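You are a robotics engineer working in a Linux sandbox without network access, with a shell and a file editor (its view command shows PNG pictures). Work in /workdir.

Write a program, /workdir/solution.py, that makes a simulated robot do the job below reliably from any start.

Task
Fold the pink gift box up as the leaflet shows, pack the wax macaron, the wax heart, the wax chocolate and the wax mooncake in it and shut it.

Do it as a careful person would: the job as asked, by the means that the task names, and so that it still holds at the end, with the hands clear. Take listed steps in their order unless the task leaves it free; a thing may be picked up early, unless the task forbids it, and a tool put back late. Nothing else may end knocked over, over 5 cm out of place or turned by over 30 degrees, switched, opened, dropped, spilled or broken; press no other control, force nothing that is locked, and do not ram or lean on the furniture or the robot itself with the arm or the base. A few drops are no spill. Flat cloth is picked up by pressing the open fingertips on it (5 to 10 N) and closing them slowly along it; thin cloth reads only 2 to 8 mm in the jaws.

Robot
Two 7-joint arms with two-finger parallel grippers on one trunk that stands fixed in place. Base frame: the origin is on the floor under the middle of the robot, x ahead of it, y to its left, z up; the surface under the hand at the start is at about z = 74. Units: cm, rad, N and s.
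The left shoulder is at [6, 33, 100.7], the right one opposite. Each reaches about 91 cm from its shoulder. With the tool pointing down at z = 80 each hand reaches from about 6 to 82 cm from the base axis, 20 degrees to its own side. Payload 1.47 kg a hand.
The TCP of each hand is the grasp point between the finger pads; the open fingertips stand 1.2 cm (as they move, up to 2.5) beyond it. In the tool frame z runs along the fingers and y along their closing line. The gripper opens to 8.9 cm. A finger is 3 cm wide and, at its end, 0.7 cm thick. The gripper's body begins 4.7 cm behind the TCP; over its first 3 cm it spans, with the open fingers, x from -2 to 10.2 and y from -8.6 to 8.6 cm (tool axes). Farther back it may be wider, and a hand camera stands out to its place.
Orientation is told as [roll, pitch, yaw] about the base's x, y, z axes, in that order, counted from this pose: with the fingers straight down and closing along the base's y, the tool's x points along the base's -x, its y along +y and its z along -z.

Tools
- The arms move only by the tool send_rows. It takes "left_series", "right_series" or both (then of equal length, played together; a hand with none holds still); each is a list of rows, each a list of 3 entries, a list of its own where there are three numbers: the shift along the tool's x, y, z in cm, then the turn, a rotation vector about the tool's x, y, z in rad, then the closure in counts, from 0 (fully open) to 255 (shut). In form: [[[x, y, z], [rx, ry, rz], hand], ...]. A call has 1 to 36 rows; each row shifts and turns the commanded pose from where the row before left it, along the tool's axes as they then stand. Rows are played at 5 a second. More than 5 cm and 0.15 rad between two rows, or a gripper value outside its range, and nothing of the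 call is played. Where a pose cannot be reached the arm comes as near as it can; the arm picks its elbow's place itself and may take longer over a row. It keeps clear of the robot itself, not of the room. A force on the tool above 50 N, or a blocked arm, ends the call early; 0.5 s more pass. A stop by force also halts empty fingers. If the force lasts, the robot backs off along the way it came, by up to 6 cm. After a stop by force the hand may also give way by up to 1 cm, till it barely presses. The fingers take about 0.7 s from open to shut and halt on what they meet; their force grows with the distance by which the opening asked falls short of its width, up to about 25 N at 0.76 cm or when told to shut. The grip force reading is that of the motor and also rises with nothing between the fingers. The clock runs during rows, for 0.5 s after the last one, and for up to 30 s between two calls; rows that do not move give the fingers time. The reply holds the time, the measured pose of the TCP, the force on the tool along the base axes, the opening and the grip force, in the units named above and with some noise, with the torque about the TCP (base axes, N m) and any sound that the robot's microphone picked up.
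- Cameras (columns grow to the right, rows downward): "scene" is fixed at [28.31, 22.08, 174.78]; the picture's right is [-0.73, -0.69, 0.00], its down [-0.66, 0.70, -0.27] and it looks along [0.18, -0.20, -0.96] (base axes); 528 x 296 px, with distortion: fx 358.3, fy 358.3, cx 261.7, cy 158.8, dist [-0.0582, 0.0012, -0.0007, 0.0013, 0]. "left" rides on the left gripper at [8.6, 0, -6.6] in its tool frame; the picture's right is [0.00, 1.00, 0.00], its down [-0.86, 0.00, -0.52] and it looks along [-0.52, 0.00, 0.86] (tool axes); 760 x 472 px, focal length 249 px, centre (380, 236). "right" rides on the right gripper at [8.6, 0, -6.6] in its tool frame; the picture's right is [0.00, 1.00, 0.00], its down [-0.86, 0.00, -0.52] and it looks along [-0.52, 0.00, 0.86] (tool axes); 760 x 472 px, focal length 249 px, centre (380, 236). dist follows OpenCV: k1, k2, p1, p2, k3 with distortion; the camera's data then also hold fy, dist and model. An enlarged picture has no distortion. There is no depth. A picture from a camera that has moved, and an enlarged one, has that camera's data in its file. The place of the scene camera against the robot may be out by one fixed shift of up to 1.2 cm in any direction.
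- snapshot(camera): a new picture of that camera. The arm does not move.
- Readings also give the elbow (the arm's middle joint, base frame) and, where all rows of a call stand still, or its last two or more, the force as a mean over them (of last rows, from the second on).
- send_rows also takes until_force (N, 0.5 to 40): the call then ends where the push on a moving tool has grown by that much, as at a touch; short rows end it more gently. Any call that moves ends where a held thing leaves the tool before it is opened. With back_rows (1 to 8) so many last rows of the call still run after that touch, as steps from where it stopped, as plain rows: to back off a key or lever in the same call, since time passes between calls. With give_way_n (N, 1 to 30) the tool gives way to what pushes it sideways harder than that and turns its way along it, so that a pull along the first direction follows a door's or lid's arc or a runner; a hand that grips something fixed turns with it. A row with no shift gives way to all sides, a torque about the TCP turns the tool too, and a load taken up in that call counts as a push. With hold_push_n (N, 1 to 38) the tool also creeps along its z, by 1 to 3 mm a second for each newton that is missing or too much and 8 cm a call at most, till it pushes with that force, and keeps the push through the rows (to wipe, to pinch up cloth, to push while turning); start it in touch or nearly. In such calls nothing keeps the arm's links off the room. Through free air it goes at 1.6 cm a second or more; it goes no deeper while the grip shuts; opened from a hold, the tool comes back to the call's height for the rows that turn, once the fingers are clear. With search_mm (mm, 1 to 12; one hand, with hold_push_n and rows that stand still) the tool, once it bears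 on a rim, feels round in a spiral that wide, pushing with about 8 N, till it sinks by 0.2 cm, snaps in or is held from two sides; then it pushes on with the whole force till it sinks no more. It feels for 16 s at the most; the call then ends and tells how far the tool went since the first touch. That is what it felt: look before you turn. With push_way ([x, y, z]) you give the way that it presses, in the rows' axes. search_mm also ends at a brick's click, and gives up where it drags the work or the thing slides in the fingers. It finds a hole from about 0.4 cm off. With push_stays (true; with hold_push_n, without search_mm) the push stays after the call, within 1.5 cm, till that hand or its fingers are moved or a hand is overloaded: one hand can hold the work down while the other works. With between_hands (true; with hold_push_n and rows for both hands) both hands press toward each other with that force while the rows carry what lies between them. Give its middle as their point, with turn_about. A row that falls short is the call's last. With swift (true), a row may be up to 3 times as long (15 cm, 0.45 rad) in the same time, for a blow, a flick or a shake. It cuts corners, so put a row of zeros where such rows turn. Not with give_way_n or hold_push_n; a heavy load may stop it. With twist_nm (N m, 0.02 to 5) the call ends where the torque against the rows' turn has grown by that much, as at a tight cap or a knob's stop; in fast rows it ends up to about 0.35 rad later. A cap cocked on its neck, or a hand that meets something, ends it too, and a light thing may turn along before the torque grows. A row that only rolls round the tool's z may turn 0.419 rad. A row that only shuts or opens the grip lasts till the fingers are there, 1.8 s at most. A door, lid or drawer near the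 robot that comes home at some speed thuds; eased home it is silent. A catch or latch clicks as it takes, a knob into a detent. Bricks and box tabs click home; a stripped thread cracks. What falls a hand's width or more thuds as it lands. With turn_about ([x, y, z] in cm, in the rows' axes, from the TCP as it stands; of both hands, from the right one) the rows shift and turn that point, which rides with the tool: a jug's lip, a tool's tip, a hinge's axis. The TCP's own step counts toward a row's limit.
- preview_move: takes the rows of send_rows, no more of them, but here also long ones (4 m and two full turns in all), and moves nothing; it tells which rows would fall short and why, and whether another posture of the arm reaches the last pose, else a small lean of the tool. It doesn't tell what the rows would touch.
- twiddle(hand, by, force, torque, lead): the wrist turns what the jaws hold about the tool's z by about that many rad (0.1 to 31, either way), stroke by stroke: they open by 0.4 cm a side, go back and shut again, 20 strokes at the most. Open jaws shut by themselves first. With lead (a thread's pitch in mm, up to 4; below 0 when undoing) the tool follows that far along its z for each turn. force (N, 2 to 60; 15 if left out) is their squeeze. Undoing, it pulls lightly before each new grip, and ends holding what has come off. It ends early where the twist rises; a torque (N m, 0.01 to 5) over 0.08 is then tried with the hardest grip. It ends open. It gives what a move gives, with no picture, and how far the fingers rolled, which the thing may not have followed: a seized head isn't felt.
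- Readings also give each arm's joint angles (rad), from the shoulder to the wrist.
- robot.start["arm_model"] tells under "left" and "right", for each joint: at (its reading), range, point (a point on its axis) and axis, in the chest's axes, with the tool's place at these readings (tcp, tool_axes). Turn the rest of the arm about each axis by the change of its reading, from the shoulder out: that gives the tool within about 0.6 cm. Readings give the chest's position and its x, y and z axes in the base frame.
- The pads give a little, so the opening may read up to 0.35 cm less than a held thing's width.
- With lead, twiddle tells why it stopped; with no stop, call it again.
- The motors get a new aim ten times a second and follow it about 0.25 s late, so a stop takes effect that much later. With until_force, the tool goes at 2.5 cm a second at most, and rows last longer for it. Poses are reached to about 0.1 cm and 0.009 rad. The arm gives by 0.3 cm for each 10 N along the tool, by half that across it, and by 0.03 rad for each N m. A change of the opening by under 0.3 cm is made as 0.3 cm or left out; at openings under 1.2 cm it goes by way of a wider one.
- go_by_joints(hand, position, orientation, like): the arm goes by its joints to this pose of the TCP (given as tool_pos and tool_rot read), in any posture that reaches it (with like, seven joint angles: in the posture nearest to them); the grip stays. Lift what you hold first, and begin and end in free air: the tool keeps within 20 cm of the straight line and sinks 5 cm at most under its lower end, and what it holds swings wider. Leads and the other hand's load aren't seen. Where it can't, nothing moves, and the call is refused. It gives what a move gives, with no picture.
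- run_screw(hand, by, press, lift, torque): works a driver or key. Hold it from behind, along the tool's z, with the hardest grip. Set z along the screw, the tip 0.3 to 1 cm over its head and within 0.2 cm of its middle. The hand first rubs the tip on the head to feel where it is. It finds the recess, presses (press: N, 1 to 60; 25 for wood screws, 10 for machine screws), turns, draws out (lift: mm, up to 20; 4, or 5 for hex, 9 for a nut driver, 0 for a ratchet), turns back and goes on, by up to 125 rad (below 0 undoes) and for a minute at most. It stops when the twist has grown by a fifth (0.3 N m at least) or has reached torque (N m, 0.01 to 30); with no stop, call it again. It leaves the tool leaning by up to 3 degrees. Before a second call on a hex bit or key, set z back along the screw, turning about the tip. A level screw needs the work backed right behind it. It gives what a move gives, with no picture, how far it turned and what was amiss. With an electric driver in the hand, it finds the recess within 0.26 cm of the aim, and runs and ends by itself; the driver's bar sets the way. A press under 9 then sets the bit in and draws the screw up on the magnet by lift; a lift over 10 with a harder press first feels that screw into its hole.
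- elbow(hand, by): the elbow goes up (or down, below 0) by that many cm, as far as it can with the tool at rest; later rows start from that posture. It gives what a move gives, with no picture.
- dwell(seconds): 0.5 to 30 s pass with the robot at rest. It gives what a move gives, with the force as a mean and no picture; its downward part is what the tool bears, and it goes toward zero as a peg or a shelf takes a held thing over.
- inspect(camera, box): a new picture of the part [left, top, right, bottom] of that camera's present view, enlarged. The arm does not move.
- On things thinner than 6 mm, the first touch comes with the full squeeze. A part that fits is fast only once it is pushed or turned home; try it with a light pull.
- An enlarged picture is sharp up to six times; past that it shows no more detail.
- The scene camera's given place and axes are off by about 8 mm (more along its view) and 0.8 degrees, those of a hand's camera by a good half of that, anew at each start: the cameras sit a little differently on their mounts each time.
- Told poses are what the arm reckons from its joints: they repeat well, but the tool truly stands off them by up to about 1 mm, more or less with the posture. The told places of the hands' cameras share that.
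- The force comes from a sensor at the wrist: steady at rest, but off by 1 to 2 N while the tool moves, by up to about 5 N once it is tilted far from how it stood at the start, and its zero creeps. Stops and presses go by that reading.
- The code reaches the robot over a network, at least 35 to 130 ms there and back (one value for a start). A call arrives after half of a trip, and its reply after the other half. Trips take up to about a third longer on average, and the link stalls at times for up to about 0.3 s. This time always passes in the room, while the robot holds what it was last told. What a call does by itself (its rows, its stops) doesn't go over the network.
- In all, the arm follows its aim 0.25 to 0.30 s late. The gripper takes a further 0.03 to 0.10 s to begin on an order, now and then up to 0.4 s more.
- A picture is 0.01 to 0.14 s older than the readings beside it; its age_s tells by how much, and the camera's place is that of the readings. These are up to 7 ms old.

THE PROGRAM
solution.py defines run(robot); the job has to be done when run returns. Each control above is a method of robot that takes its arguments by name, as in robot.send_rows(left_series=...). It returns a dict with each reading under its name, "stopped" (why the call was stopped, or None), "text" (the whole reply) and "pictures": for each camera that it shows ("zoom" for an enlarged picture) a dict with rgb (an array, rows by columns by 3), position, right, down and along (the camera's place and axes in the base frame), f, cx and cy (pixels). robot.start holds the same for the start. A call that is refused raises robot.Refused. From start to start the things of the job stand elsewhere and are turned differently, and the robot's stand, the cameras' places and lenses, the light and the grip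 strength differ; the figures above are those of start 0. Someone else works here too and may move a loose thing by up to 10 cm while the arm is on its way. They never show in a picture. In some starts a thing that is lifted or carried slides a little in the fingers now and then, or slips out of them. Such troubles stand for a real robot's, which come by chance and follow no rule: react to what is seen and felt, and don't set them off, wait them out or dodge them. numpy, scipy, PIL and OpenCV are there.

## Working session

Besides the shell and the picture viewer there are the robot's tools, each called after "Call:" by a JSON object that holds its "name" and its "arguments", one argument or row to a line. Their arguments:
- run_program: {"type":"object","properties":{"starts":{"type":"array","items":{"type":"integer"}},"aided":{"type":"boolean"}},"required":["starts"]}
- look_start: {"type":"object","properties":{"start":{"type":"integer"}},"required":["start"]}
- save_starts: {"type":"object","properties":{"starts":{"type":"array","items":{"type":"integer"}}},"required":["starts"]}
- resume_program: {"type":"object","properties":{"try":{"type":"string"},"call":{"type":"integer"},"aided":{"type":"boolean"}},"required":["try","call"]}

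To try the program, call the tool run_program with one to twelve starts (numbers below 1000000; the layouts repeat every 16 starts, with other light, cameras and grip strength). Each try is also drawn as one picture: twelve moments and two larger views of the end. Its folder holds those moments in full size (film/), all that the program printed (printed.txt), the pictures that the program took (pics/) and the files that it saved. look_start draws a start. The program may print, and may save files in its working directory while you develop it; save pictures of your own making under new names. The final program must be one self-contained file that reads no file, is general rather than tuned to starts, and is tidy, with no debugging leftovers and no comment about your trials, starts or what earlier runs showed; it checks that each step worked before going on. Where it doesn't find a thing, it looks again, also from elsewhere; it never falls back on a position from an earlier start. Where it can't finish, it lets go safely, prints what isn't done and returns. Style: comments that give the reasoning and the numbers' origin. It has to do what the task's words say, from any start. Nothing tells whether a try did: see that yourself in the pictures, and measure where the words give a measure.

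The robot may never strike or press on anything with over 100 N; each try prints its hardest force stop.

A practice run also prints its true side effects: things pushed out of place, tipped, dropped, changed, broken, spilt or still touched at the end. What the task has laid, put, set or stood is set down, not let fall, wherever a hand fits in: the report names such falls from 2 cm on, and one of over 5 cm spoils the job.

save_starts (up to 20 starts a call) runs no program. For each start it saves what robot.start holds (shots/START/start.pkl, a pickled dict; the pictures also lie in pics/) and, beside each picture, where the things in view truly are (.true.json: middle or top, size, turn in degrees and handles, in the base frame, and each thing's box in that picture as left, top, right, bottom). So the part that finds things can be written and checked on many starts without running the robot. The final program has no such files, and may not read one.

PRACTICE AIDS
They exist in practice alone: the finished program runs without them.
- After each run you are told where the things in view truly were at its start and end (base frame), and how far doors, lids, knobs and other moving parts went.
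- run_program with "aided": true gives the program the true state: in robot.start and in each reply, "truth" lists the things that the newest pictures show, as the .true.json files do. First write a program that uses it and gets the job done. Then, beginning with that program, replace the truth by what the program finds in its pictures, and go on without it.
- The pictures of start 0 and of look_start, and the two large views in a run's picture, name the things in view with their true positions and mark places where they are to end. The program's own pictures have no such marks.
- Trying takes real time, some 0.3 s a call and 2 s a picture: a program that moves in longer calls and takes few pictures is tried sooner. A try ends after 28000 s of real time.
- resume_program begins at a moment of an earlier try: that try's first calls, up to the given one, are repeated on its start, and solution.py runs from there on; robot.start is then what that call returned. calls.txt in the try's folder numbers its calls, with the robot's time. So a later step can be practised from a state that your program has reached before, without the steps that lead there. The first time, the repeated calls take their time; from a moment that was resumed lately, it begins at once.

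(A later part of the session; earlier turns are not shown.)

```bash
cd /workdir; ls; ls src dev; cat src/a_head.py src/b_picture.py
```

```text
__pycache__
dev
pics
runs
shots
solution.py
src
start0
view
dev:
col.py
e01.py
e02.py
e03.py
e04.py
e05.py
e06.py
e07.py
e08.py
e09.py
e10.py
e11.py
e12.py
e13.py
e14.py
e15.py
e16.py
e17.py
e18.py
e19.py
e20.py
kin.py
lg.py
lib.py
maps.py
mk.sh
s6.py
s7.py
steps.py
t1.py
t2.py
t3.py
vis.py

src:
a_head.py
b_picture.py
c_box.py
"""Fold the pink gift box as its leaflet shows, pack the four wax sweets and shut it.

Lengths are in cm, forces in N and angles in degrees. The box frame has its origin on the
table under the middle of the box's base; +u runs along the front wall toward the robot,
+v toward the lid (the robot's right) and +z up.
"""
import cv2
import numpy as np
from scipy.ndimage import distance_transform_edt, map_coordinates
from scipy.spatial.transform import Rotation

TABLE = 74.0  # height of the table top, as the task gives it
X, Y, Z = np.eye(3)


class Trouble(Exception):
    """A step did not work and cannot be repeated."""


def vec(*values):
    return np.array(values, float)


def norm(vector):
    return float(np.linalg.norm(vector))


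def unit(vector):
    return np.asarray(vector, float) / norm(vector)


def sin(angle):
    return np.sin(np.radians(angle))


def cos(angle):
    return np.cos(np.radians(angle))


def heading(vector):
    return float(np.degrees(np.arctan2(vector[1], vector[0])))


def wrap(angle):
    return (angle + 180) % 360 - 180


def turn(axis, angle):
    """Matrix of a turn about a unit axis."""
    cross = np.array([[0, -axis[2], axis[1]], [axis[2], 0, -axis[0]], [-axis[1], axis[0], 0]])
    return np.eye(3) + sin(angle) * cross + (1 - cos(angle)) * cross @ cross


def aim(fingers, camera):
    """Tool axes with z along `fingers` and x, the camera's side, toward `camera`."""
    z = unit(fingers)
    x = unit(camera - z * (z @ camera))
    return np.column_stack([x, np.cross(z, x), z])


def leaning(lean_u, lean_v, camera):
    """Tool axes pointing down, with the wrist leant over toward +u and +v by these angles."""
    return aim(vec(-sin(lean_u) / cos(lean_u), -sin(lean_v) / cos(lean_v), -1), camera)


# ---------------------------------------------------------------------------- pictures

class Camera:
    """What is learnt about one hand camera: its colour cast and how it sits on its mount."""

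    def __init__(self):
        self.grey = None  # the table top's red, green and blue in this camera
        self.mount = np.zeros(6)  # shift along and turn about the picture's own axes


class Picture:
    """A hand-camera picture, its colours given as log ratios against the grey table top.

    Such ratios hardly change with the light, with shadows or with the camera's colour cast.
    """

    def __init__(self, shot, camera):
        self.camera = camera
        self.told_place = np.array(shot["position"], float)
        self.told_axes = np.column_stack([shot["right"], shot["down"], shot["along"]])
        self.focal, self.centre = shot["f"], vec(shot["cx"], shot["cy"])
        rgb = cv2.GaussianBlur(np.array(shot["rgb"], np.float32), (0, 0), 0.8) + 4
        self.size = vec(rgb.shape[1], rgb.shape[0])
        if camera.grey is None:
            camera.grey = self.table_colour(rgb)
        rgb /= camera.grey
        self.red = np.log(rgb[..., 0] / rgb[..., 1])
        self.blue = np.log(rgb[..., 2] / rgb[..., 1])
        self.light = np.log(rgb[..., 1])
        self.flush = rgb[..., 0] - rgb[..., 1]  # linear in the pixels, so its edges are unbiased
        # The card reads red 0.35, blue 0.04, and up to red 0.6 in the shade of its own walls.
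        self.pink = np.clip(np.minimum.reduce([
            self.red / 0.3, (0.8 - self.red) / 0.15, (0.22 - abs(self.blue - 0.04)) / 0.1]), 0, 1)
        self.finger = ((self.light < -0.9) & (self.red < 0.17)).astype(np.float32)

    def table_colour(self, rgb):
        """Median of the colourless pixels where the hands work, which is mostly bare table."""
        x, y = np.meshgrid(np.arange(46, 66, 0.5), np.arange(-42, 42, 0.5))
        pixels = self.project(np.column_stack([x.ravel(), y.ravel(), np.full(x.size, TABLE)]))
        pixels = pixels[self.shows(pixels)].astype(int)
        colours = rgb[pixels[:, 1], pixels[:, 0]]
        ratios = np.log(colours[:, [0, 2]] / colours[:, [1]])
        plain = (abs(ratios) < 0.22).all(1) & (colours[:, 1] > 0.5 * np.median(colours[:, 1]))
        green = np.median(colours[plain, 1])
        red, blue = np.exp(np.median(ratios[plain], 0))
        return np.float32([red, 1, blue]) * green

    @property
    def place(self):
        return self.told_place + self.told_axes @ self.camera.mount[:3]

    @property
    def axes(self):
        return self.told_axes @ Rotation.from_rotvec(self.camera.mount[3:], True).as_matrix()

    def project(self, points):
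        local = (points - self.place) @ self.axes
        return self.centre + self.focal * local[..., :2] / np.maximum(local[..., 2:], 1e-3)

    def rays(self, pixels):
        plane = (pixels - self.centre) / self.focal
        return np.column_stack([plane, np.ones(len(plane))]) @ self.axes.T

    def ground(self, pixels, height):
        """Where the pixels' rays meet the level plane at that height over the table."""
        rays = self.rays(pixels)
        reach = (TABLE + height - self.place[2]) / np.minimum(rays[:, 2:], -1e-3)
        return (self.place + rays * reach)[:, :2]

    def shows(self, pixels, margin=2):
        return ((pixels >= margin) & (pixels < self.size - 1 - margin)).all(-1)

    @staticmethod
    def read(layer, pixels):
        return map_coordinates(layer, [pixels[..., 1], pixels[..., 0]], order=1, prefilter=False)
```

```bash
cd /workdir; cat src/c_box.py
```

```text
# ---------------------------------------------------------------------------- the box

def mirrored(half):
    return half + [(-u, v) for u, v in reversed(half)]


def blank_panels():
    """name: (parent, point on its crease, way from the crease into the panel, outline).

    All in the flat blank's u and v, measured in enlarged pictures of it.
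    """
    panels = {
        "base": (None, None, None, mirrored([(7.65, -5.9), (7.65, 5.9)])),
        "front wall": ("base", (0, -5.9), (0, -1), mirrored([(7.8, -5.9), (7.8, -9.8)])),
        "wall top": ("front wall", (0, -9.8), (0, -1), mirrored([(7.4, -9.8), (7.4, -10.5)])),
        "inner wall": ("wall top", (0, -10.5), (0, -1), mirrored(
            [(7.4, -10.5), (7.15, -14.2), (5.9, -14.2), (5.8, -14.5), (2.7, -14.5), (2.6, -14.2)])),
        "back wall": ("base", (0, 5.9), (0, 1), mirrored([(7.7, 5.9), (7.7, 9.8)])),
        "lid": ("back wall", (0, 9.8), (0, 1), mirrored([(7.25, 9.8), (7.25, 20.65)])),
        "flap": ("lid", (0, 20.65), (0, 1), mirrored([(6.8, 20.65), (5.6, 23.8)])),
    }
    wing = [(7.25, 10.4), (7.9, 10.55), (8.5, 11.0), (9.15, 11.75), (9.75, 12.65), (10.37, 13.95),
            (10.37, 18.85), (7.25, 20.05)]
    for name, s in (("near", 1), ("far", -1)):
        side = [(7.65, -5.6), (11.6, -5.6), (11.6, 5.6), (7.65, 5.6)]
        panels[name + " side"] = ("base", (s * 7.65, 0), (s, 0), [(s * u, v) for u, v in side])
        panels[name + " wing"] = ("lid", (s * 7.25, 0), (s, 0), [(s * u, v) for u, v in wing])
        for end, e, tip in (("back", 1, 10.3), ("front", -1, 10.6)):
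            ear = [(7.97, 5.6), (11.42, 5.6), (11.42, tip - 2.05), (10.45, tip), (7.97, tip)]
            panels[f"{name} {end} ear"] = (
                name + " side", (0, e * 5.6), (0, e), [(s * u, e * v) for u, v in ear])
    return panels


PANELS = blank_panels()
NAMES = list(PANELS)
HALF = 0.15  # half the card's thickness; the creases lie in its middle


class Blank:
    """The flat blank as a raster of panel numbers, with points along its panels' edges."""

    CELL, CORNER = 0.05, vec(-13, -16)

    def __init__(self):
        self.raster = np.full((820, 520), -1, np.int16)
        for number, panel in enumerate(PANELS.values()):
            outline = np.round((np.array(panel[3]) - self.CORNER) / self.CELL).astype(np.int32)
            cv2.fillPoly(self.raster, [outline], number)
        rows = []
        for number, panel in enumerate(PANELS.values()):
            outline = np.array(panel[3], float)
            sense = np.sign(cv2.contourArea(np.float32(outline), oriented=True))
            for a, b in zip(outline, np.roll(outline, -1, 0)):
                count = int(norm(b - a) / 0.45)
                outward = sense * unit([b[1] - a[1], a[0] - b[0]])
                rows += [[number, *(a + (b - a) * (i + 0.5) / count), *outward] for i in range(count)]
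        rows = np.array(rows)
        self.panel, self.point, self.outward = rows[:, 0].astype(int), rows[:, 1:3], rows[:, 3:]
        self.cut = self.panel_at(self.point + 0.1 * self.outward) < 0
        grid = np.mgrid[-11:11.1:1.8, -13.6:24:1.8].reshape(2, -1).T
        self.inside = grid[self.panel_at(grid) >= 0]

    def panel_at(self, points):
        cells = np.round(np.clip((points - self.CORNER) / self.CELL, 0, [519, 819])).astype(int)
        return self.raster[cells[..., 1], cells[..., 0]]


BLANK = Blank()


class Box:
    """The box as it is believed to stand: place, yaw and the angle of every crease."""

    def __init__(self, x, y, yaw):
        self.state = dict.fromkeys(NAMES[1:], 0.0) | {"x": x, "y": y, "yaw": yaw}

    def __getitem__(self, key):
        return self.state[key]

    def __setitem__(self, key, value):
        self.state[key] = float(value)

    @property
    def origin(self):
        return vec(self["x"], self["y"], TABLE)

    @property
    def axes(self):
        return turn(Z, self["yaw"])

    def to_world(self, points):
        return self.origin + np.asarray(points, float) @ self.axes.T

    def from_world(self, points):
        return (points - self.origin) @ self.axes

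    def placings(self):
        """Per panel the turn and shift that take flat (u, v, off its middle) to the world."""
        placed = {"base": (self.axes, self.origin + HALF * Z)}
        for name in NAMES[1:]:
            parent, point, way, _ = PANELS[name]
            axes, shift = placed[parent]
            folded = axes @ turn(vec(way[1], -way[0], 0), self[name])
            placed[name] = folded, shift + (axes - folded) @ vec(*point, 0)
        return tuple(map(np.array, zip(*placed.values())))

    def points(self, panel, flat, off=0.0):
        axes, shifts = self.placings()
        local = np.column_stack([flat, np.broadcast_to(off, len(flat))])
        return np.einsum("nij,nj->ni", axes[panel], local) + shifts[panel]

    def blocked(self, picture, pixels, depth=np.inf, but=-1):
        """Which of the pixels show a panel, other than `but`, nearer than that depth."""
        rays, place = picture.rays(pixels), picture.place
        hit = np.zeros(len(pixels), bool)
        for number, (axes, shift) in enumerate(zip(*self.placings())):
            start, way = (place - shift) @ axes, rays @ axes
            for off in (-HALF, HALF):
                far = (off - start[2]) / np.where(abs(way[:, 2]) < 1e-6, 1e-6, way[:, 2])
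                on = BLANK.panel_at(start[:2] + far[:, None] * way[:, :2]) == number
                hit |= on & (far > 0) & (far < depth) & (but != number)
        return hit

    def edges(self, picture, reach, panels=None):
        """Look for the panels' edges in a picture, within `reach` cm of where they should be.

        An edge can be seen where the pink ends: against the background, or at the card's
        black and white cut face. Returns those edge points and what was found for each.
        """
        keep = np.isin(BLANK.panel, range(len(NAMES)) if panels is None else panels)
        panel, flat, outward = BLANK.panel[keep], BLANK.point[keep], BLANK.outward[keep]
        normals = self.placings()[0][panel][:, :, 2]
        middle = self.points(panel, flat)
        face = HALF * np.sign(((picture.place - middle) * normals).sum(1))
        pixel = picture.project(self.points(panel, flat, face))
        along = picture.project(self.points(panel, flat + 0.1 * outward[:, ::-1] * [1, -1], face))
        across = (along - pixel)[:, ::-1] * [1, -1]
        across /= np.linalg.norm(across, axis=1, keepdims=True) + 1e-9
        inner = picture.project(self.points(panel, flat - 0.6 * outward, face))
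        room = ((pixel - inner) * across).sum(1)
        across *= np.sign(room)[:, None]
        cut_width = ((picture.project(self.points(panel, flat, -face)) - pixel) * across).sum(1)
        depth = (middle - picture.place) @ picture.axes[:, 2]
        on_cut = BLANK.cut[keep] & (cut_width > 2.5)
        on_cut &= ~self.blocked(picture, picture.project(middle), depth - 0.1, panel)
        on_outline = ~self.blocked(picture, pixel + 3 * across)
        seen = (on_cut | on_outline) & (abs(room) > 2) & (depth > 3) & picture.shows(pixel, 8)
        seen &= picture.read(picture.finger, pixel - 3 * across) < 0.3
        panel, flat, face, pixel, across, depth = (
            a[seen] for a in (panel, flat, face, pixel, across, depth))

        scale = picture.focal / depth  # pixels to the cm
        steps = np.maximum(reach * scale, 1.5)[:, None] * np.linspace(-1, 1, 25)

        def line(layer, offsets):
            return picture.read(layer, pixel[:, None] + offsets[..., None] * across[:, None])

        def fall(offsets):
            return line(picture.flush, offsets - 1) - line(picture.flush, offsets + 1)

        ends = (line(picture.pink, steps - 2.5) > 0.6) & (line(picture.pink, steps + 2) < 0.55)
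        strength = np.where(ends, fall(steps), 0) * np.linspace(1, 0.6, 13)[abs(np.arange(-12, 13))]
        best = strength.argmax(1)
        near = steps[np.arange(len(best)), best, None] + np.linspace(-1.5, 1.5, 7)
        weight = np.maximum(fall(near), 0) ** 2 + 1e-9
        offset = (near * weight).sum(1) / weight.sum(1)
        return {"panel": panel, "flat": flat, "face": face, "across": across, "scale": scale,
                "target": pixel + offset[:, None] * across, "offset": offset,
                "found": (strength.max(1) > 0.03) & (abs(offset) < steps[:, -1] + 0.5)}

    def support(self, pictures, panels=None, reach=0.25):
        """The share of the edge points that should be visible and are found."""
        found = np.concatenate([self.edges(p, reach, panels)["found"] for p in pictures])
        return found.sum() / (len(found) + 4)

    def fit(self, pictures, creases=(), cameras=(), reach=1.0):
        """Move the model onto the edges in the pictures by robust Gauss-Newton steps.

        The place and yaw are always free; so are the creases and camera mounts named.
        """
        # Each unknown comes with the size of change that is to be expected of it.
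        unknowns = [(self.state, "x", 1), (self.state, "y", 1), (self.state, "yaw", 3)]
        unknowns += [(self.state, name, 10) for name in creases]
        unknowns += [(camera.mount, i, 0.3) for camera in cameras for i in range(6)]
        spread = vec(*(size for _, _, size in unknowns))
        first = vec(*(store[key] for store, key, _ in unknowns))
        for reach in np.geomspace(reach, 0.25, 6):
            matches = [(p, self.edges(p, reach)) for p in pictures]

            def misses():
                return np.concatenate([
                    ((p.project(self.points(m["panel"], m["flat"], m["face"])) - m["target"])
                     * m["across"]).sum(1)[m["found"]] for p, m in matches])

            miss, slopes = misses(), []
            for store, key, size in unknowns:
                store[key] += 0.01 * size
                slopes.append((misses() - miss) / 0.01)
                store[key] -= 0.01 * size
            slopes = np.array(slopes).T
            moved = (vec(*(store[key] for store, key, _ in unknowns)) - first) / spread
            step = np.zeros(len(unknowns))
            for slack in (12 * reach, 6 * reach, 4 * reach):  # pixels
                weighted = slopes.T / (1 + ((miss + slopes @ step) / slack) ** 2) ** 2
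                step = -np.linalg.solve(weighted @ slopes + 4 * np.eye(len(step)),
                                        weighted @ miss + 4 * moved)
            for (store, key, size), change in zip(unknowns, step):
                store[key] += change * size
        return self.support(pictures)

    def scan(self, pictures, crease, angles):
        """Set a crease to that of the angles at which its panel's edges are best found."""
        panels = [i for i, name in enumerate(NAMES) if crease in (name, PANELS[name][0])]
        scores = []
        for self[crease] in angles:
            scores.append(self.support(pictures, panels))
        self[crease] = angles[int(np.argmax(np.convolve(scores, [0.4, 1, 0.4], "same")))]
        return max(scores)

    def search(self, pictures, span, swing):
        """Coarse search for place and yaw: pink on the panels and none just around them."""
        inside = self.points(BLANK.panel_at(BLANK.inside), BLANK.inside)
        ring = self.points(BLANK.panel, BLANK.point + 1.2 * BLANK.outward)[BLANK.cut][::3]
        shifts = np.mgrid[-span:span + 0.1, -span:span + 0.1, 0:1].reshape(3, -1, 1).transpose(1, 2, 0)
        yaws = self["yaw"] + np.arange(-swing, swing + 0.1, 4)
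        score = np.zeros((len(yaws), len(shifts)))
        for picture in pictures:
            outside = ring[~self.blocked(picture, picture.project(ring))]
            for points, sign in ((inside, 1), (outside, -0.5)):
                local = self.from_world(points)
                for i, yaw in enumerate(yaws):
                    pixels = picture.project(self.origin + local @ turn(Z, yaw).T + shifts)
                    score[i] += sign * picture.read(picture.pink, pixels).sum(1)
        i, j = np.unravel_index(score.argmax(), score.shape)
        self["x"], self["y"] = (self.origin + shifts[j, 0])[:2]
        self["yaw"] = yaws[i]
```

```bash
cd /workdir; cat dev/lib.py dev/steps.py
```

```text
import numpy as np, cv2, json
from scipy.spatial.transform import Rotation as Rot, Slerp
np.set_printoptions(precision=2,suppress=True,linewidth=200)
R0=np.diag([-1.,1,-1])
def rpy2R(a): return Rot.from_euler('xyz',a).as_matrix()@R0
def R2rpy(R): return Rot.from_matrix(R@R0).as_euler('xyz')
def Rz(a): return Rot.from_rotvec([0,0,a]).as_matrix()
def Ry(a): return Rot.from_rotvec([0,a,0]).as_matrix()
def Rx(a): return Rot.from_rotvec([a,0,0]).as_matrix()
def unit(v): v=np.asarray(v,float); return v/np.linalg.norm(v)
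D=np.radians
def rodr(a,t):
    K=np.array([[0,-a[2],a[1]],[a[2],0,-a[0]],[-a[1],a[0],0]]); return np.eye(3)+np.sin(t)*K+(1-np.cos(t))*K@K
class Kin:
    def __init__(s,start,h):
        sg=1 if h=='right' else -1; y=-33*sg; s.sg=sg
        s.pt=np.array([[6,y,100.7],[6,y,100.7],[6,y,130],[11.25,y,130],[3.5,y,164.26],[3.5,y,164.26],[-4.1,y,173.96]])
        s.ax=np.array([[0,0,sg],[0,1,0]]*3+[[0,0,sg]],float); s.tcp=np.array([-4.1,y,188.93]); s.T=np.diag([-1.,-1,1])
        s.rg=np.array([[-3.05,3.05],[-2.02,2.05],[-3.05,3.05],[-.05,3.15],[-3.05,3.05],[-1.65,3.1],[-3.05,3.05]])
    def fk(s,q):
        R=np.eye(3); t=np.zeros(3); P=[];A=[]
        for i in range(7):
            P.append(R@s.pt[i]+t); A.append(R@s.ax[i])
            Q=rodr(s.ax[i],q[i]); t=t+R@(s.pt[i]-Q@s.pt[i]); R=R@Q
        return R@s.tcp+t,R@s.T,np.array(P),np.array(A)
    def ik(s,p,R,q3=0.):
        q=np.array([s.sg*np.arctan2(p[1]-s.pt[0,1],p[0]-6),.3,q3,1.9,0,.95,0]); free=[0,1,3,4,5,6]
        X=s.fk(q)[1]; q[6]=np.arctan2(R[:,0]@X[:,1],R[:,0]@X[:,0])*s.sg
        for _ in range(80):
            x,X,P,A=s.fk(q); e=np.r_[(p-x)/30,Rot.from_matrix(R@X.T).as_rotvec()]
            if np.linalg.norm(e)<1e-3: break
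            J=np.vstack([np.cross(A,x-P).T/30,A.T])[:,free]
            dq=J.T@np.linalg.solve(J@J.T+1e-3*np.eye(6),e); q[free]+=dq*min(1,.2/np.abs(dq).max())
        q[6]=(q[6]+np.pi)%(2*np.pi)-np.pi
        return q
class Bot:
    def __init__(s,robot):
        s.r=robot; s.last=robot.start; s.p={}; s.R={}; s.g={}; s.th={}; s.n=0; s.K={h:Kin(robot.start,h) for h in('left','right')}; s.lf=open('log.jsonl','w')
        for h in('left','right'):
            s.sync(h); s.g[h]=int(np.clip(round(255*(1-s.last[h+'_width']/8.9)),0,255))
        s.note(robot.start)
    def note(s,r):
        s.lf.write(json.dumps({k:v for k,v in r.items() if k not in('pictures','arm_model')},default=str)+'\n'); s.lf.flush()
        if 'clock' in r: s.last=r
        elif 'truth' in r: s.last=dict(s.last,truth=r['truth'])
        for t in r.get('truth',[]) or []:
            s.th[t['name'].replace('pink gift box ','')]=t
        return r
    def pos(s,h): return np.array(s.last[h+'_tool_pos'])
    def rot(s,h): return rpy2R(s.last[h+'_tool_rot'])
    def F(s,h): return np.array(s.last.get(h+'_mean force',s.last[h+'_contact_force']))
    def sync(s,h): s.p[h]=s.pos(h); s.R[h]=s.rot(h)
    def joints(s,h,p,R,**k):
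        k.setdefault('like',np.clip(s.K[h].ik(np.array(p,float),R),-3.05,3.05).tolist())
        r=s.note(s.r.go_by_joints(hand=h,position=list(map(float,p)),orientation=list(map(float,R2rpy(R))),**k))
        s.p[h]=np.array(p,float); s.R[h]=R; return r
    def expand(s,h,wps,step,astep):
        p,R,g=s.p[h],s.R[h],s.g[h]; out=[]
        for w in wps:
            q=p if w[0] is None else np.array(w[0],float); Q=R if len(w)<2 or w[1] is None else w[1]; k=g if len(w)<3 or w[2] is None else w[2]
            rv=Rot.from_matrix(R.T@Q).as_rotvec()
            n=max(1,int(np.ceil(max(np.linalg.norm(q-p)/step,np.linalg.norm(rv)/astep)-1e-6)))
            for i in range(1,n+1): out.append((p+(q-p)*i/n,R@Rot.from_rotvec(rv*i/n).as_matrix(),k))
            p,R,g=q,Q,k
        return out
    def go(s,left=None,right=None,step=3.,astep=.13,**k):
        P={h:s.expand(h,w,step,astep) for h,w in(('left',left),('right',right)) if w}
        n=max(map(len,P.values()))
        for h in P: P[h]+=[P[h][-1]]*(n-len(P[h]))
        for a in range(0,n,36):
            A={}
            for h in P:
                rows=[]
                for q,Q,g in P[h][a:a+36]:
                    rows.append([(s.R[h].T@(q-s.p[h])).tolist(),Rot.from_matrix(s.R[h].T@Q).as_rotvec().tolist(),float(g)])
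                    s.p[h],s.R[h],s.g[h]=q,Q,g
                A[h+'_series']=rows
            r=s.note(s.r.send_rows(**A,**k))
            if r['stopped'] or 'out of reach' in r['text']:
                for h in P: s.sync(h)
                if 'out of reach' in r['text'] or 'blocked' in r['text'] or 'passed its limit' in r['text']: print(r['text']); raise SystemError('stop')
                break
        for l in r['text'].split('\n'):
            if not l.startswith(('left_','right_','clock','chest','left joints','right joints','stops so','hardest')) and 'as much as was asked' not in l: print('   >>',l[:150])
        return r
    def mv(s,h,p=None,R=None,g=None,**k): return s.go(**{h:[(p,R,g)]},**k)
    def snap(s,c,name=None):
        r=s.note(s.r.snapshot(camera=c)); return r['pictures'][c]
    def zoom(s,c,box):
        r=s.note(s.r.inspect(camera=c,box=[int(x) for x in box])); return r['pictures']['zoom']
    def st(s,h,tag=''):
        print(tag,h,'t=%.1f'%s.last['clock'],'p',s.pos(h),'err',s.pos(h)-s.p[h],'F',s.F(h),'w',s.last[h+'_width'],s.last[h+'_finger_force'])
    def ang(s,tag=''):
        b=s.th['pink gift box']
        print(tag,'box',b['centre'],b['yaw'],b['tilt'],{''.join(w[0] for w in t['name'].split()[3:]):t['now'] for t in s.last['truth'] if 'now' in t and abs(t['now'])>0.5})
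def look(z,x):
    z=unit(z); x=np.array(x,float); x=unit(x-z*(x@z)); return np.column_stack([x,np.cross(z,x),z])

def proj(c,P):
    d=np.asarray(P,float)-c['position']; z=d@c['along']
    return np.stack([c['cx']+c['f']*(d@c['right'])/z,c['cy']+c['f']*(d@c['down'])/z],-1)
class Fr:
    def __init__(s,b):
        s.b=b; s.upd()
    def upd(s):
        b=s.b; t=b.th['pink gift box']; s.o=np.array([*t['centre'][:2],74.]); a=[D(t['yaw'])]
        for t in b.last['truth']:
            n=t['name'][14:]; k={'back wall':0,'lid':0,'lid flap':0,'front wall':180,'wall top':180,'inner wall':180,'right side':90,'left side':-90}.get(n)
            if k is not None: a+=[a[0]+(np.arctan2(t['axis'][1],t['axis'][0])+D(k)-a[0]+np.pi)%(2*np.pi)-np.pi]*2
        s.a=np.mean(a); s.R=Rz(s.a)
    def __call__(s,u,v,z): return s.o+s.R@[u,v,z]
    def d(s,u,v,z): return s.R@np.array([u,v,z],float)
    def inv(s,p): return s.R.T@(np.array(p)-s.o)
    def look(s,z,x): return s.R@look(z,x)
def tipz(g): return np.interp(g,[0,64,128,200,255],[1.24,1.94,2.38,2.51,2.43])
class H:
    """one hand, driven by a point on its fingers, in the box frame"""
    def __init__(s,b,h,B): s.b=b; s.h=h; s.B=B; s.off=np.array([0,0,2.43])
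    def tip(s): return s.B.inv(s.b.pos(s.h)+s.b.rot(s.h)@s.off)
    def cmd(s): return s.B.inv(s.b.p[s.h]+s.b.R[s.h]@s.off)
    def F(s): return s.B.R.T@s.b.F(s.h)
    def w(s,p,R=None,g=None):
        R=s.b.R[s.h] if R is None else R
        return (s.B(*p)-R@s.off,R,g)
    def to(s,p,R=None,g=None,**k): return s.b.go(**{s.h:[s.w(p,R,g)]},**k)
    def path(s,ps,**k): return s.b.go(**{s.h:[s.w(p) for p in ps]},**k)
    def by(s,d,**k): return s.to(s.cmd()+d,**k)
    def log(s,t,*parts):
        x=s.b.th['pink gift box']
        print(t,s.h[0],'tip',s.tip(),'F',np.round(s.F(),1),[s.b.th.get(p,{}).get('now') for p in parts],x['centre'],x['yaw'],x['tilt'])
Z=np.array([0,0,1.])
def setup(robot):
    global b,B,L,Rt
    b=Bot(robot); B=Fr(b); L=H(b,'left',B); Rt=H(b,'right',B)
def tilt(du,dv): return [np.tan(D(-du)),np.tan(D(-dv)),-1]
def still(h,n=3): return b.go(**{h.h:[(None,None,None)]*n})
def hold(h,p,R,g=255,N=20,**k):
    h.off=np.array([0,0,tipz(g)])
    h.to([p[0],p[1],p[2]+1.6],R,g); F0=h.F(); h.to([p[0],p[1],p[2]-1],step=.25,until_force=3)
    for i in range(6):
        F=h.F()-F0
        if abs(F[2]-N)<1.5 and np.hypot(*F[:2])<2: break
        h.by(np.r_[F[:2]/20,np.clip((F[2]-N)/20,-.5,.5)])
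    h.log('hold'); HOLD[:]=h,b.pos(h.h)+b.rot(h.h)@h.off,F0,N
def both(h,ps,side=np.zeros(3),**k):
    """move h; the holder is trimmed to its push and to a side force"""
    o,_,F0,N=HOLD; F=o.F()-F0; d=np.r_[(F-side)[:2]/25,np.clip((F[2]-N)/25,-.3,.3)]
    b.go(**{h.h:ps,o.h:[o.w(o.cmd()+d)]},**k); track()
def wid(g): return 8.89*(1-g/255)
def gof(w): return 255*(1-w/8.89)
def finger(h,R,n,g):
    """drive the hand by the pad corner of the finger on the side n"""
    h.off=np.array([0,np.sign((B.R.T@R[:,1])@n)*wid(g)/2,tipz(g)])
HOLD=[None,None,np.zeros(3),20]
def track():
    h=HOLD[0]; p=b.pos(h.h)+b.rot(h.h)@h.off; B.o=B.o+np.r_[(p-HOLD[1])[:2],0]; HOLD[1]=p
def see(c='right'):
    b.snap(c); B.upd()
    if HOLD[0]: h=HOLD[0]; HOLD[1]=b.pos(h.h)+b.rot(h.h)@h.off
def poke(h,o,n,x,length,name,N=10,top=40,more=()):
    o=np.array([o[0],o[1],0.]); n=np.array([n[0],n[1],0.])
    R=B.look(tilt(*5*n[:2]),x); finger(h,R,n,128)
    P=lambda r,a,dz=0.: o+n*(r*np.cos(D(a)))+Z*(r*np.sin(D(a))+dz)
    h.to(P(length+.6,0,2.5),R,128); F0=h.F(); h.to(P(length+.6,0,-.15),step=.5)
    h.to(P(length-.5,0,-.15),step=.25); ready=False; best=0
    for i in range(45):
        F=h.F()-F0; t=h.tip()-o; a=np.arctan2(t@Z,t@n); er=n*np.cos(a)+Z*np.sin(a); et=Z*np.cos(a)-n*np.sin(a)
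        if ready and F@er<1.5: print('slipped'); break
        best=np.degrees(a)
        if best>top: break
        miss=N*(1 if best<25 else .85)-F@er
        if ready: step=min(.5+.5*(length>10 and best>4),length*(.07 if best<20 else .1))*(miss<2)
        else:
            step=.05*np.clip(F[2]-2,-2,4); ready=miss<1.2 and F[2]<4
        both(h,[h.w(h.cmd()+et*step-er*np.clip(miss/13,-.2,.4))],-n*max(0,min(N,F@n+3)-4))
    h.log('poke %d n%d %.1f %s'%(best,i,F@er,HOLD[0].F()),name,*more)
    R=B.look(tilt(*12*n[:2]),x)
    both(h,[h.w(P(length+.1,best*.9,.1)),h.w(P(length+.7,best*.7,.3)),h.w(P(length+.7,0,1),R),h.w(P(length+.4,0,.2),R)],step=.7); h.log('free',name,*more)
    touched=False
    for i in range(30):
        F=h.F()-F0; t=h.tip()-o; f=F@n
        if t@Z>min(length*.55-1.1,6) or (touched and f<.7): break
        touched|=f>2
        if not touched and t@n<length*.7: break
        k=min(length/4,2.2)
        h.by(Z*(.28*k if touched else 0)-n*(np.clip((.65*N-f)/15+.12*k*touched,0,.5*k))); track()
    h.log('drag',name,*more)
    return P
def fold_flat(h,o,n,x,length,name,last=168,N=10):
    P=poke(h,o,n,x,length,name,N); n=np.array([n[0],n[1],0.]); Q=lambda r,a,dz=0.: P(r,a,dz)+n*.55
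    h.path([P(length,75,-.8),P(length,90,-.8),P(length,60,-.8),P(length+.3,35,-.3),P(length+.3,20,3)],step=.8); track(); h.log('free',name)
    h.off=np.array([0,0,2.43]); h.to(Q(length+.3,20,3),B.look(tilt(0,0),x),255); h.to(Q(length+.2,20,0))
    h.path([Q(length,a,-.7) for a in range(36,91,6)]+[Q(length-.7,a,.15+.15*abs(np.cos(D(a)))) for a in np.linspace(100,last,4)]); h.log('over',name)
    return Q
def side(s,wait=15):
    nm='left side' if s<0 else 'right side'
    see()
    P=fold_flat(Rt,[s*7.65,1],[s,0],[0,1,0],3.95,nm,last=135)
    ears=(nm,nm.split()[0]+' front ear',nm.split()[0]+' back ear')
    for a in (142,149,156):
        Rt.to(P(3.25,a,.28)); Rt.log(a,*ears)
    b.note(b.r.dwell(seconds=wait))
    Rt.path([P(3.2,a,.2) for a in (140,125,110,95,85)]+[P(3.6,75,-.3),P(4.6,60,-.3),P(4.6,60,3)]); Rt.log('rest',*ears)
def ear(h,s,e,last=155,wait=0,z=.65):
    nm=('left' if s<0 else 'right')+(' back' if e>0 else ' front')+' ear'; sd=nm.split()[0]+' side'
    def P(a,r=3.6,z=z,gap=0):
        a=D(a); d=np.array([-s*np.sin(a),e*np.cos(a)]); m=np.array([s*np.cos(a),e*np.sin(a)])
        k=max(.55*abs(m[0])+1.55*abs(m[1]),1.25*abs(m[0])+.75*abs(m[1]))
        return np.r_[np.array([s*7.65,e*5.6])+r*d+(k+.15+gap)*m,z]
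    h.to(P(0,z=7,gap=1.8)); see(h.h); h.to(P(0,gap=1.8))
    h.path([P(a) for a in range(0,91,10)]+[P(a) for a in np.linspace(100,last,5)]); h.log('over',nm,sd)
    if wait: b.note(b.r.dwell(seconds=wait))
    h.path([P(a) for a in np.linspace(last,55,8)]+[P(55,gap=.5),P(55,gap=.5,z=7)]); h.log('rest',nm,sd)
def slide(x,y):
    h=Rt; R=B.look(tilt(0,0),[1,0,0]); h.off=np.array([0,0,tipz(0)])
    b.joints('right',B(0,0,12),R); h.to([0,0,1.5],R,0); h.to([0,0,-.5],step=.25,until_force=3); h.by([0,0,-.4])
    p=b.p['right'].copy(); p[:2]=x,y; b.mv('right',p,R0,step=1); h.by([0,0,8]); see(); h.log('slid'); h.off=np.array([0,0,2.43])
def sides():
    Rh=B.look(tilt(0,-33),[0,-1,0]); Rr=B.look(tilt(0,0),[0,1,0])
    b.joints('right',B(-8,9,20),Rr); b.joints('left',B(2,-5,14),Rh)
    b.go(left=[(None,None,255)],right=[(None,None,255)])
    hold(L,[0,-1,1.1],Rh,press=1.4)
    for s in(-1,1):
        Rt.to([s*13,3,10])
        side(s)
        ear(Rt,s,1)
        Rt.to([0,12,12])
    L.by([0,0,3]); L.to([0,-14,12],B.look(tilt(0,0),[0,-1,0]))
    hold(Rt,[0,2.5,1.1],B.look(tilt(0,36),[0,1,0]),press=1.3)
    for s in(-1,1):
        ear(L,s,-1)
        L.to([0,-14,12])
    b.snap('left'); b.ang(); b.snap('right'); b.ang()
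FW=('front wall','wall top','inner wall','left front ear','left side','right front ear','right side')
def front_up():
    h=L; x=[-1,0,0]; h.to([0,-14,10],B.look(tilt(0,0),x)); see('left')
    P=poke(h,[0,-5.9],[0,-1],x,8.3,'front wall',N=6.5,top=41,more=FW[1:3]); track()
    for aa in ((38,42,46,50),(54,58,62,66),(70,74,78,82,86,90)):
        h.path([P(8.3,a,-1.)+[0,.25*min(1,(90-a)/30),0] for a in aa]); h.log(aa[-1],*FW)
def inner(th,r=3.0):
    a=D(th); k=min(1,th/90); b2=D(90*k)
    return np.array([0,-5.9+.7*np.sin(b2),4.05+.7*np.cos(b2)])+r*np.array([0,np.sin(a),np.cos(a)])+.15*np.array([0,-np.cos(a),np.sin(a)])
def nudge(h,s,wait=3):
    nm='left side' if s<0 else 'right side'
    h.to([s*11,-2,8]); h.to([s*10.5,-2,3]); 
    for u in (8.3,8.05): h.to([s*u,-2,3],step=.5); h.log('nudge',nm)
    b.note(b.r.dwell(seconds=wait)); h.to([s*10.5,-2,3],step=.5); h.to([s*10.5,-2,8]); h.log('rest',nm)
def roll():
    h=L; n=np.array([0,1.,0]); Rf=lambda f:B.look(tilt(0,-f),[-1,0,0]); go=lambda ws,**k:b.go(left=ws,**k)
    t=h.cmd(); finger(h,Rf(15),-n,gof(2.8)); h.to(t,g=gof(2.8))
    for ths in((10,20,30),(40,50,60)):
        go([h.w(inner(th,2.9)) for th in ths]); h.log(ths[-1],*FW)
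    go([h.w(inner(th,2.9)) for th in (45,30,15)]+[h.w([0,-8,7.3]),h.w([0,-13.5,7.3+3])]); h.log('back',*FW)
    w=5.0; finger(h,Rf(48),n,gof(w)); h.to([0,-11,8.5],Rf(48),gof(w)); h.to([0,-10,6.6]); h.to([0,-6,6.8],step=1)
    h.log('open',*FW); b.snap('left')
    for th in(30,45,60,75,90,105,120,135,150,165,180,184):
        c=inner(th,3.0-.3*max(0,th-120)/60); d=c-[0,-6.1,min(2.2,c[2])]; f=np.degrees(np.arctan2(d[2],d[1])); ww=np.linalg.norm(d)
        if th<=60: f=48; ww=w
        finger(h,Rf(f),n,gof(ww)); h.to(c,Rf(f),g=gof(ww)); h.log('%d w%.1f %.2f %.1f'%(th,ww,b.last['left_width'],b.last['left_finger_force']),*FW)
        if th in(60,120): b.snap('left')
    b.snap('left')
def fold_short(h,o,n,x,length,name,last=168,N=12,lean=(0,0),wait=15,shift=0):
    P0=poke(h,o,n,x,length,name,N,top=45); n=np.array([n[0],n[1],0.]); P=P0
    h.path([P(length,a,-.9)-n*.2 for a in (40,50,60,70,80,90)]); h.log('pad',name)
    h.path([P(length,70,-.9),P(length+.3,45,-.7),P(length+.6,35,-.3),P(length+.6,35,2)],step=.8); track(); h.log('free',name)
    if last is None: return h.by([0,0,4])
    P=lambda r,a,dz=0.:P0(r,a,dz)+[0,shift,0]; Q=lambda r,a,dz=0.: P(r,a,dz)+n*.55
    h.off=np.array([0,0,2.43]); h.to(Q(length+.6,35,2),B.look(tilt(*lean),x),255); h.to(Q(length+.6,35,-1.0))
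    h.path([Q(length,a,-.7) for a in range(45,91,9)]+[P(length-.7,a,.15+.15*abs(np.cos(D(a))))+n*.55*np.sin(D(a)) for a in np.linspace(100,last,6)]); h.log('over',name)
    b.note(b.r.dwell(seconds=wait)); h.log('held',name)
    h.path([P(length-.7,a,.3)+n*.6 for a in np.linspace(last,70,7)]+[P(length+1,55),P(length+1,55,4)]); h.log('rest',name)
def wings(last=168):
    Rh=B.look(tilt(0,-28),[0,-1,0]); Rr=B.look(tilt(0,0),[0,1,0])
    Rt.by([-6,0,4]); b.joints('right',B(-5,22,18),Rr); L.to([0,8,12],B.look(tilt(0,0),[-1,0,0])); L.to([0,13.5,8],Rh,255)
    hold(L,[0,14.8,1.1],Rh)
    for s in(-1,1):
        Rt.to([s*12,19,9],Rr); see()
        fold_short(Rt,[s*7.25,15.6],[s,0],[0,1,0],3.12,('left' if s<0 else 'right')+' lid wing',last=last,lean=(0,8),shift=1.2)
        Rt.to([s*9,22,9])
def flap(last=168):
    Rt.to([0,27,9],B.look(tilt(0,0),[-1,0,0])); see()
    fold_short(Rt,[0,20.65],[0,1],[-1,0,0],3.15,'lid flap',last=last,N=13,lean=(0,22))
    b.snap('right'); b.ang()
LID=('back wall','lid','lid flap','left lid wing','right lid wing','left back ear','right back ear')
def back_up():
    Rh=B.look(tilt(0,-33),[0,-1,0])
    L.by([0,0,1]); L.to([0,12,9]); L.to([-3,-2,8],Rh); hold(L,[-3,-.5,1.1],Rh,N=18)
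    h=Rt; h.off=np.array([0,0,2.43]); h.to([7,22,12],B.look(tilt(0,0),[0,1,0])); see()
    def G(bw,lid,up=0):
        R=Rx(D(bw+lid)); Q=Ry(D(-8))@Rx(D(-28))
        p=np.array([7.25,5.9,.15])+Rx(D(bw))@[0,3.9,0]+R@(np.array([-.15,5.5,1.25])+Q@[0,0,up])
        return h.w(p,B.R@R@Q@look([0,0,-1],[0,1,0]))
    b.go(right=[G(0,0,5)[:2]+(gof(2.5),),G(0,0)]); b.go(right=[(None,None,255)]*2); h.log('grip %.2f'%b.last['right_width'],*LID)
    for a in(15,30,45,60): b.go(right=[G(x,-x*.15) for x in(a-10,a-5,a)]); h.log(a,*LID)
    b.go(right=[G(x,-x*.1) for x in(52,44,36,28)]); h.log(28,*LID); b.go(right=[(None,None,gof(2.5))]*2+[G(28,-3,5)]); b.snap('scene'); h.log('free',*LID)
def onlid(bw,lid,r=9.3,gap=0,u=0):
    return np.array([u,5.9,.15])+Rx(D(bw))@[0,3.9,0]+Rx(D(bw+lid))@[0,r,-.15-gap]
def shut():
    Rh=B.look(tilt(0,-28),[0,-1,0]); h=Rt
    h.to([4,22,16]); h.to([0,25,14],B.look(tilt(0,25),[-1,0,0]),255); h.off=np.array([0,0,2.43])
    L.by([0,0,1]); L.to([-1,-2,8]); L.to([2,-5,8],Rh); see('left'); hold(L,[2,-4.0,5.0],Rh,N=20); see('scene')
    h.to([-2,22,5]); h.to([-2,21,4]); 
    def go(ps,tag): h.path([onlid(*p,gap=.5,u=-2) for p in ps]); b.snap('scene'); h.log(tag,*LID)
    h.path([[-2,19.5,5.5],[-2,17.8,7.7]]); h.log('a',*LID)
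    for a in(50,70,90): go([(x,0) for x in(a-10,a-5,a)],a)
    go([(90,10)],'10'); go([(90,18)],'18')
    b.note(b.r.dwell(seconds=15)); h.log('held',*LID)
    for a in(35,50): go([(90,x) for x in(a-10,a-5,a)],a)
    L.by([0,-.5,1]); L.to([2,-12,10])
    for a in(60,66,72,78,84,90): h.to(onlid(90,a,gap=.25,u=-2)); b.snap('left'); h.log(a,*LID)
    for i in range(4): h.by([0,0,-.25]); h.log('press',*LID)
    b.snap('left'); h.by([0,0,5]); b.snap('left'); h.log('free',*LID); b.snap('scene'); h.log('free',*LID)
```

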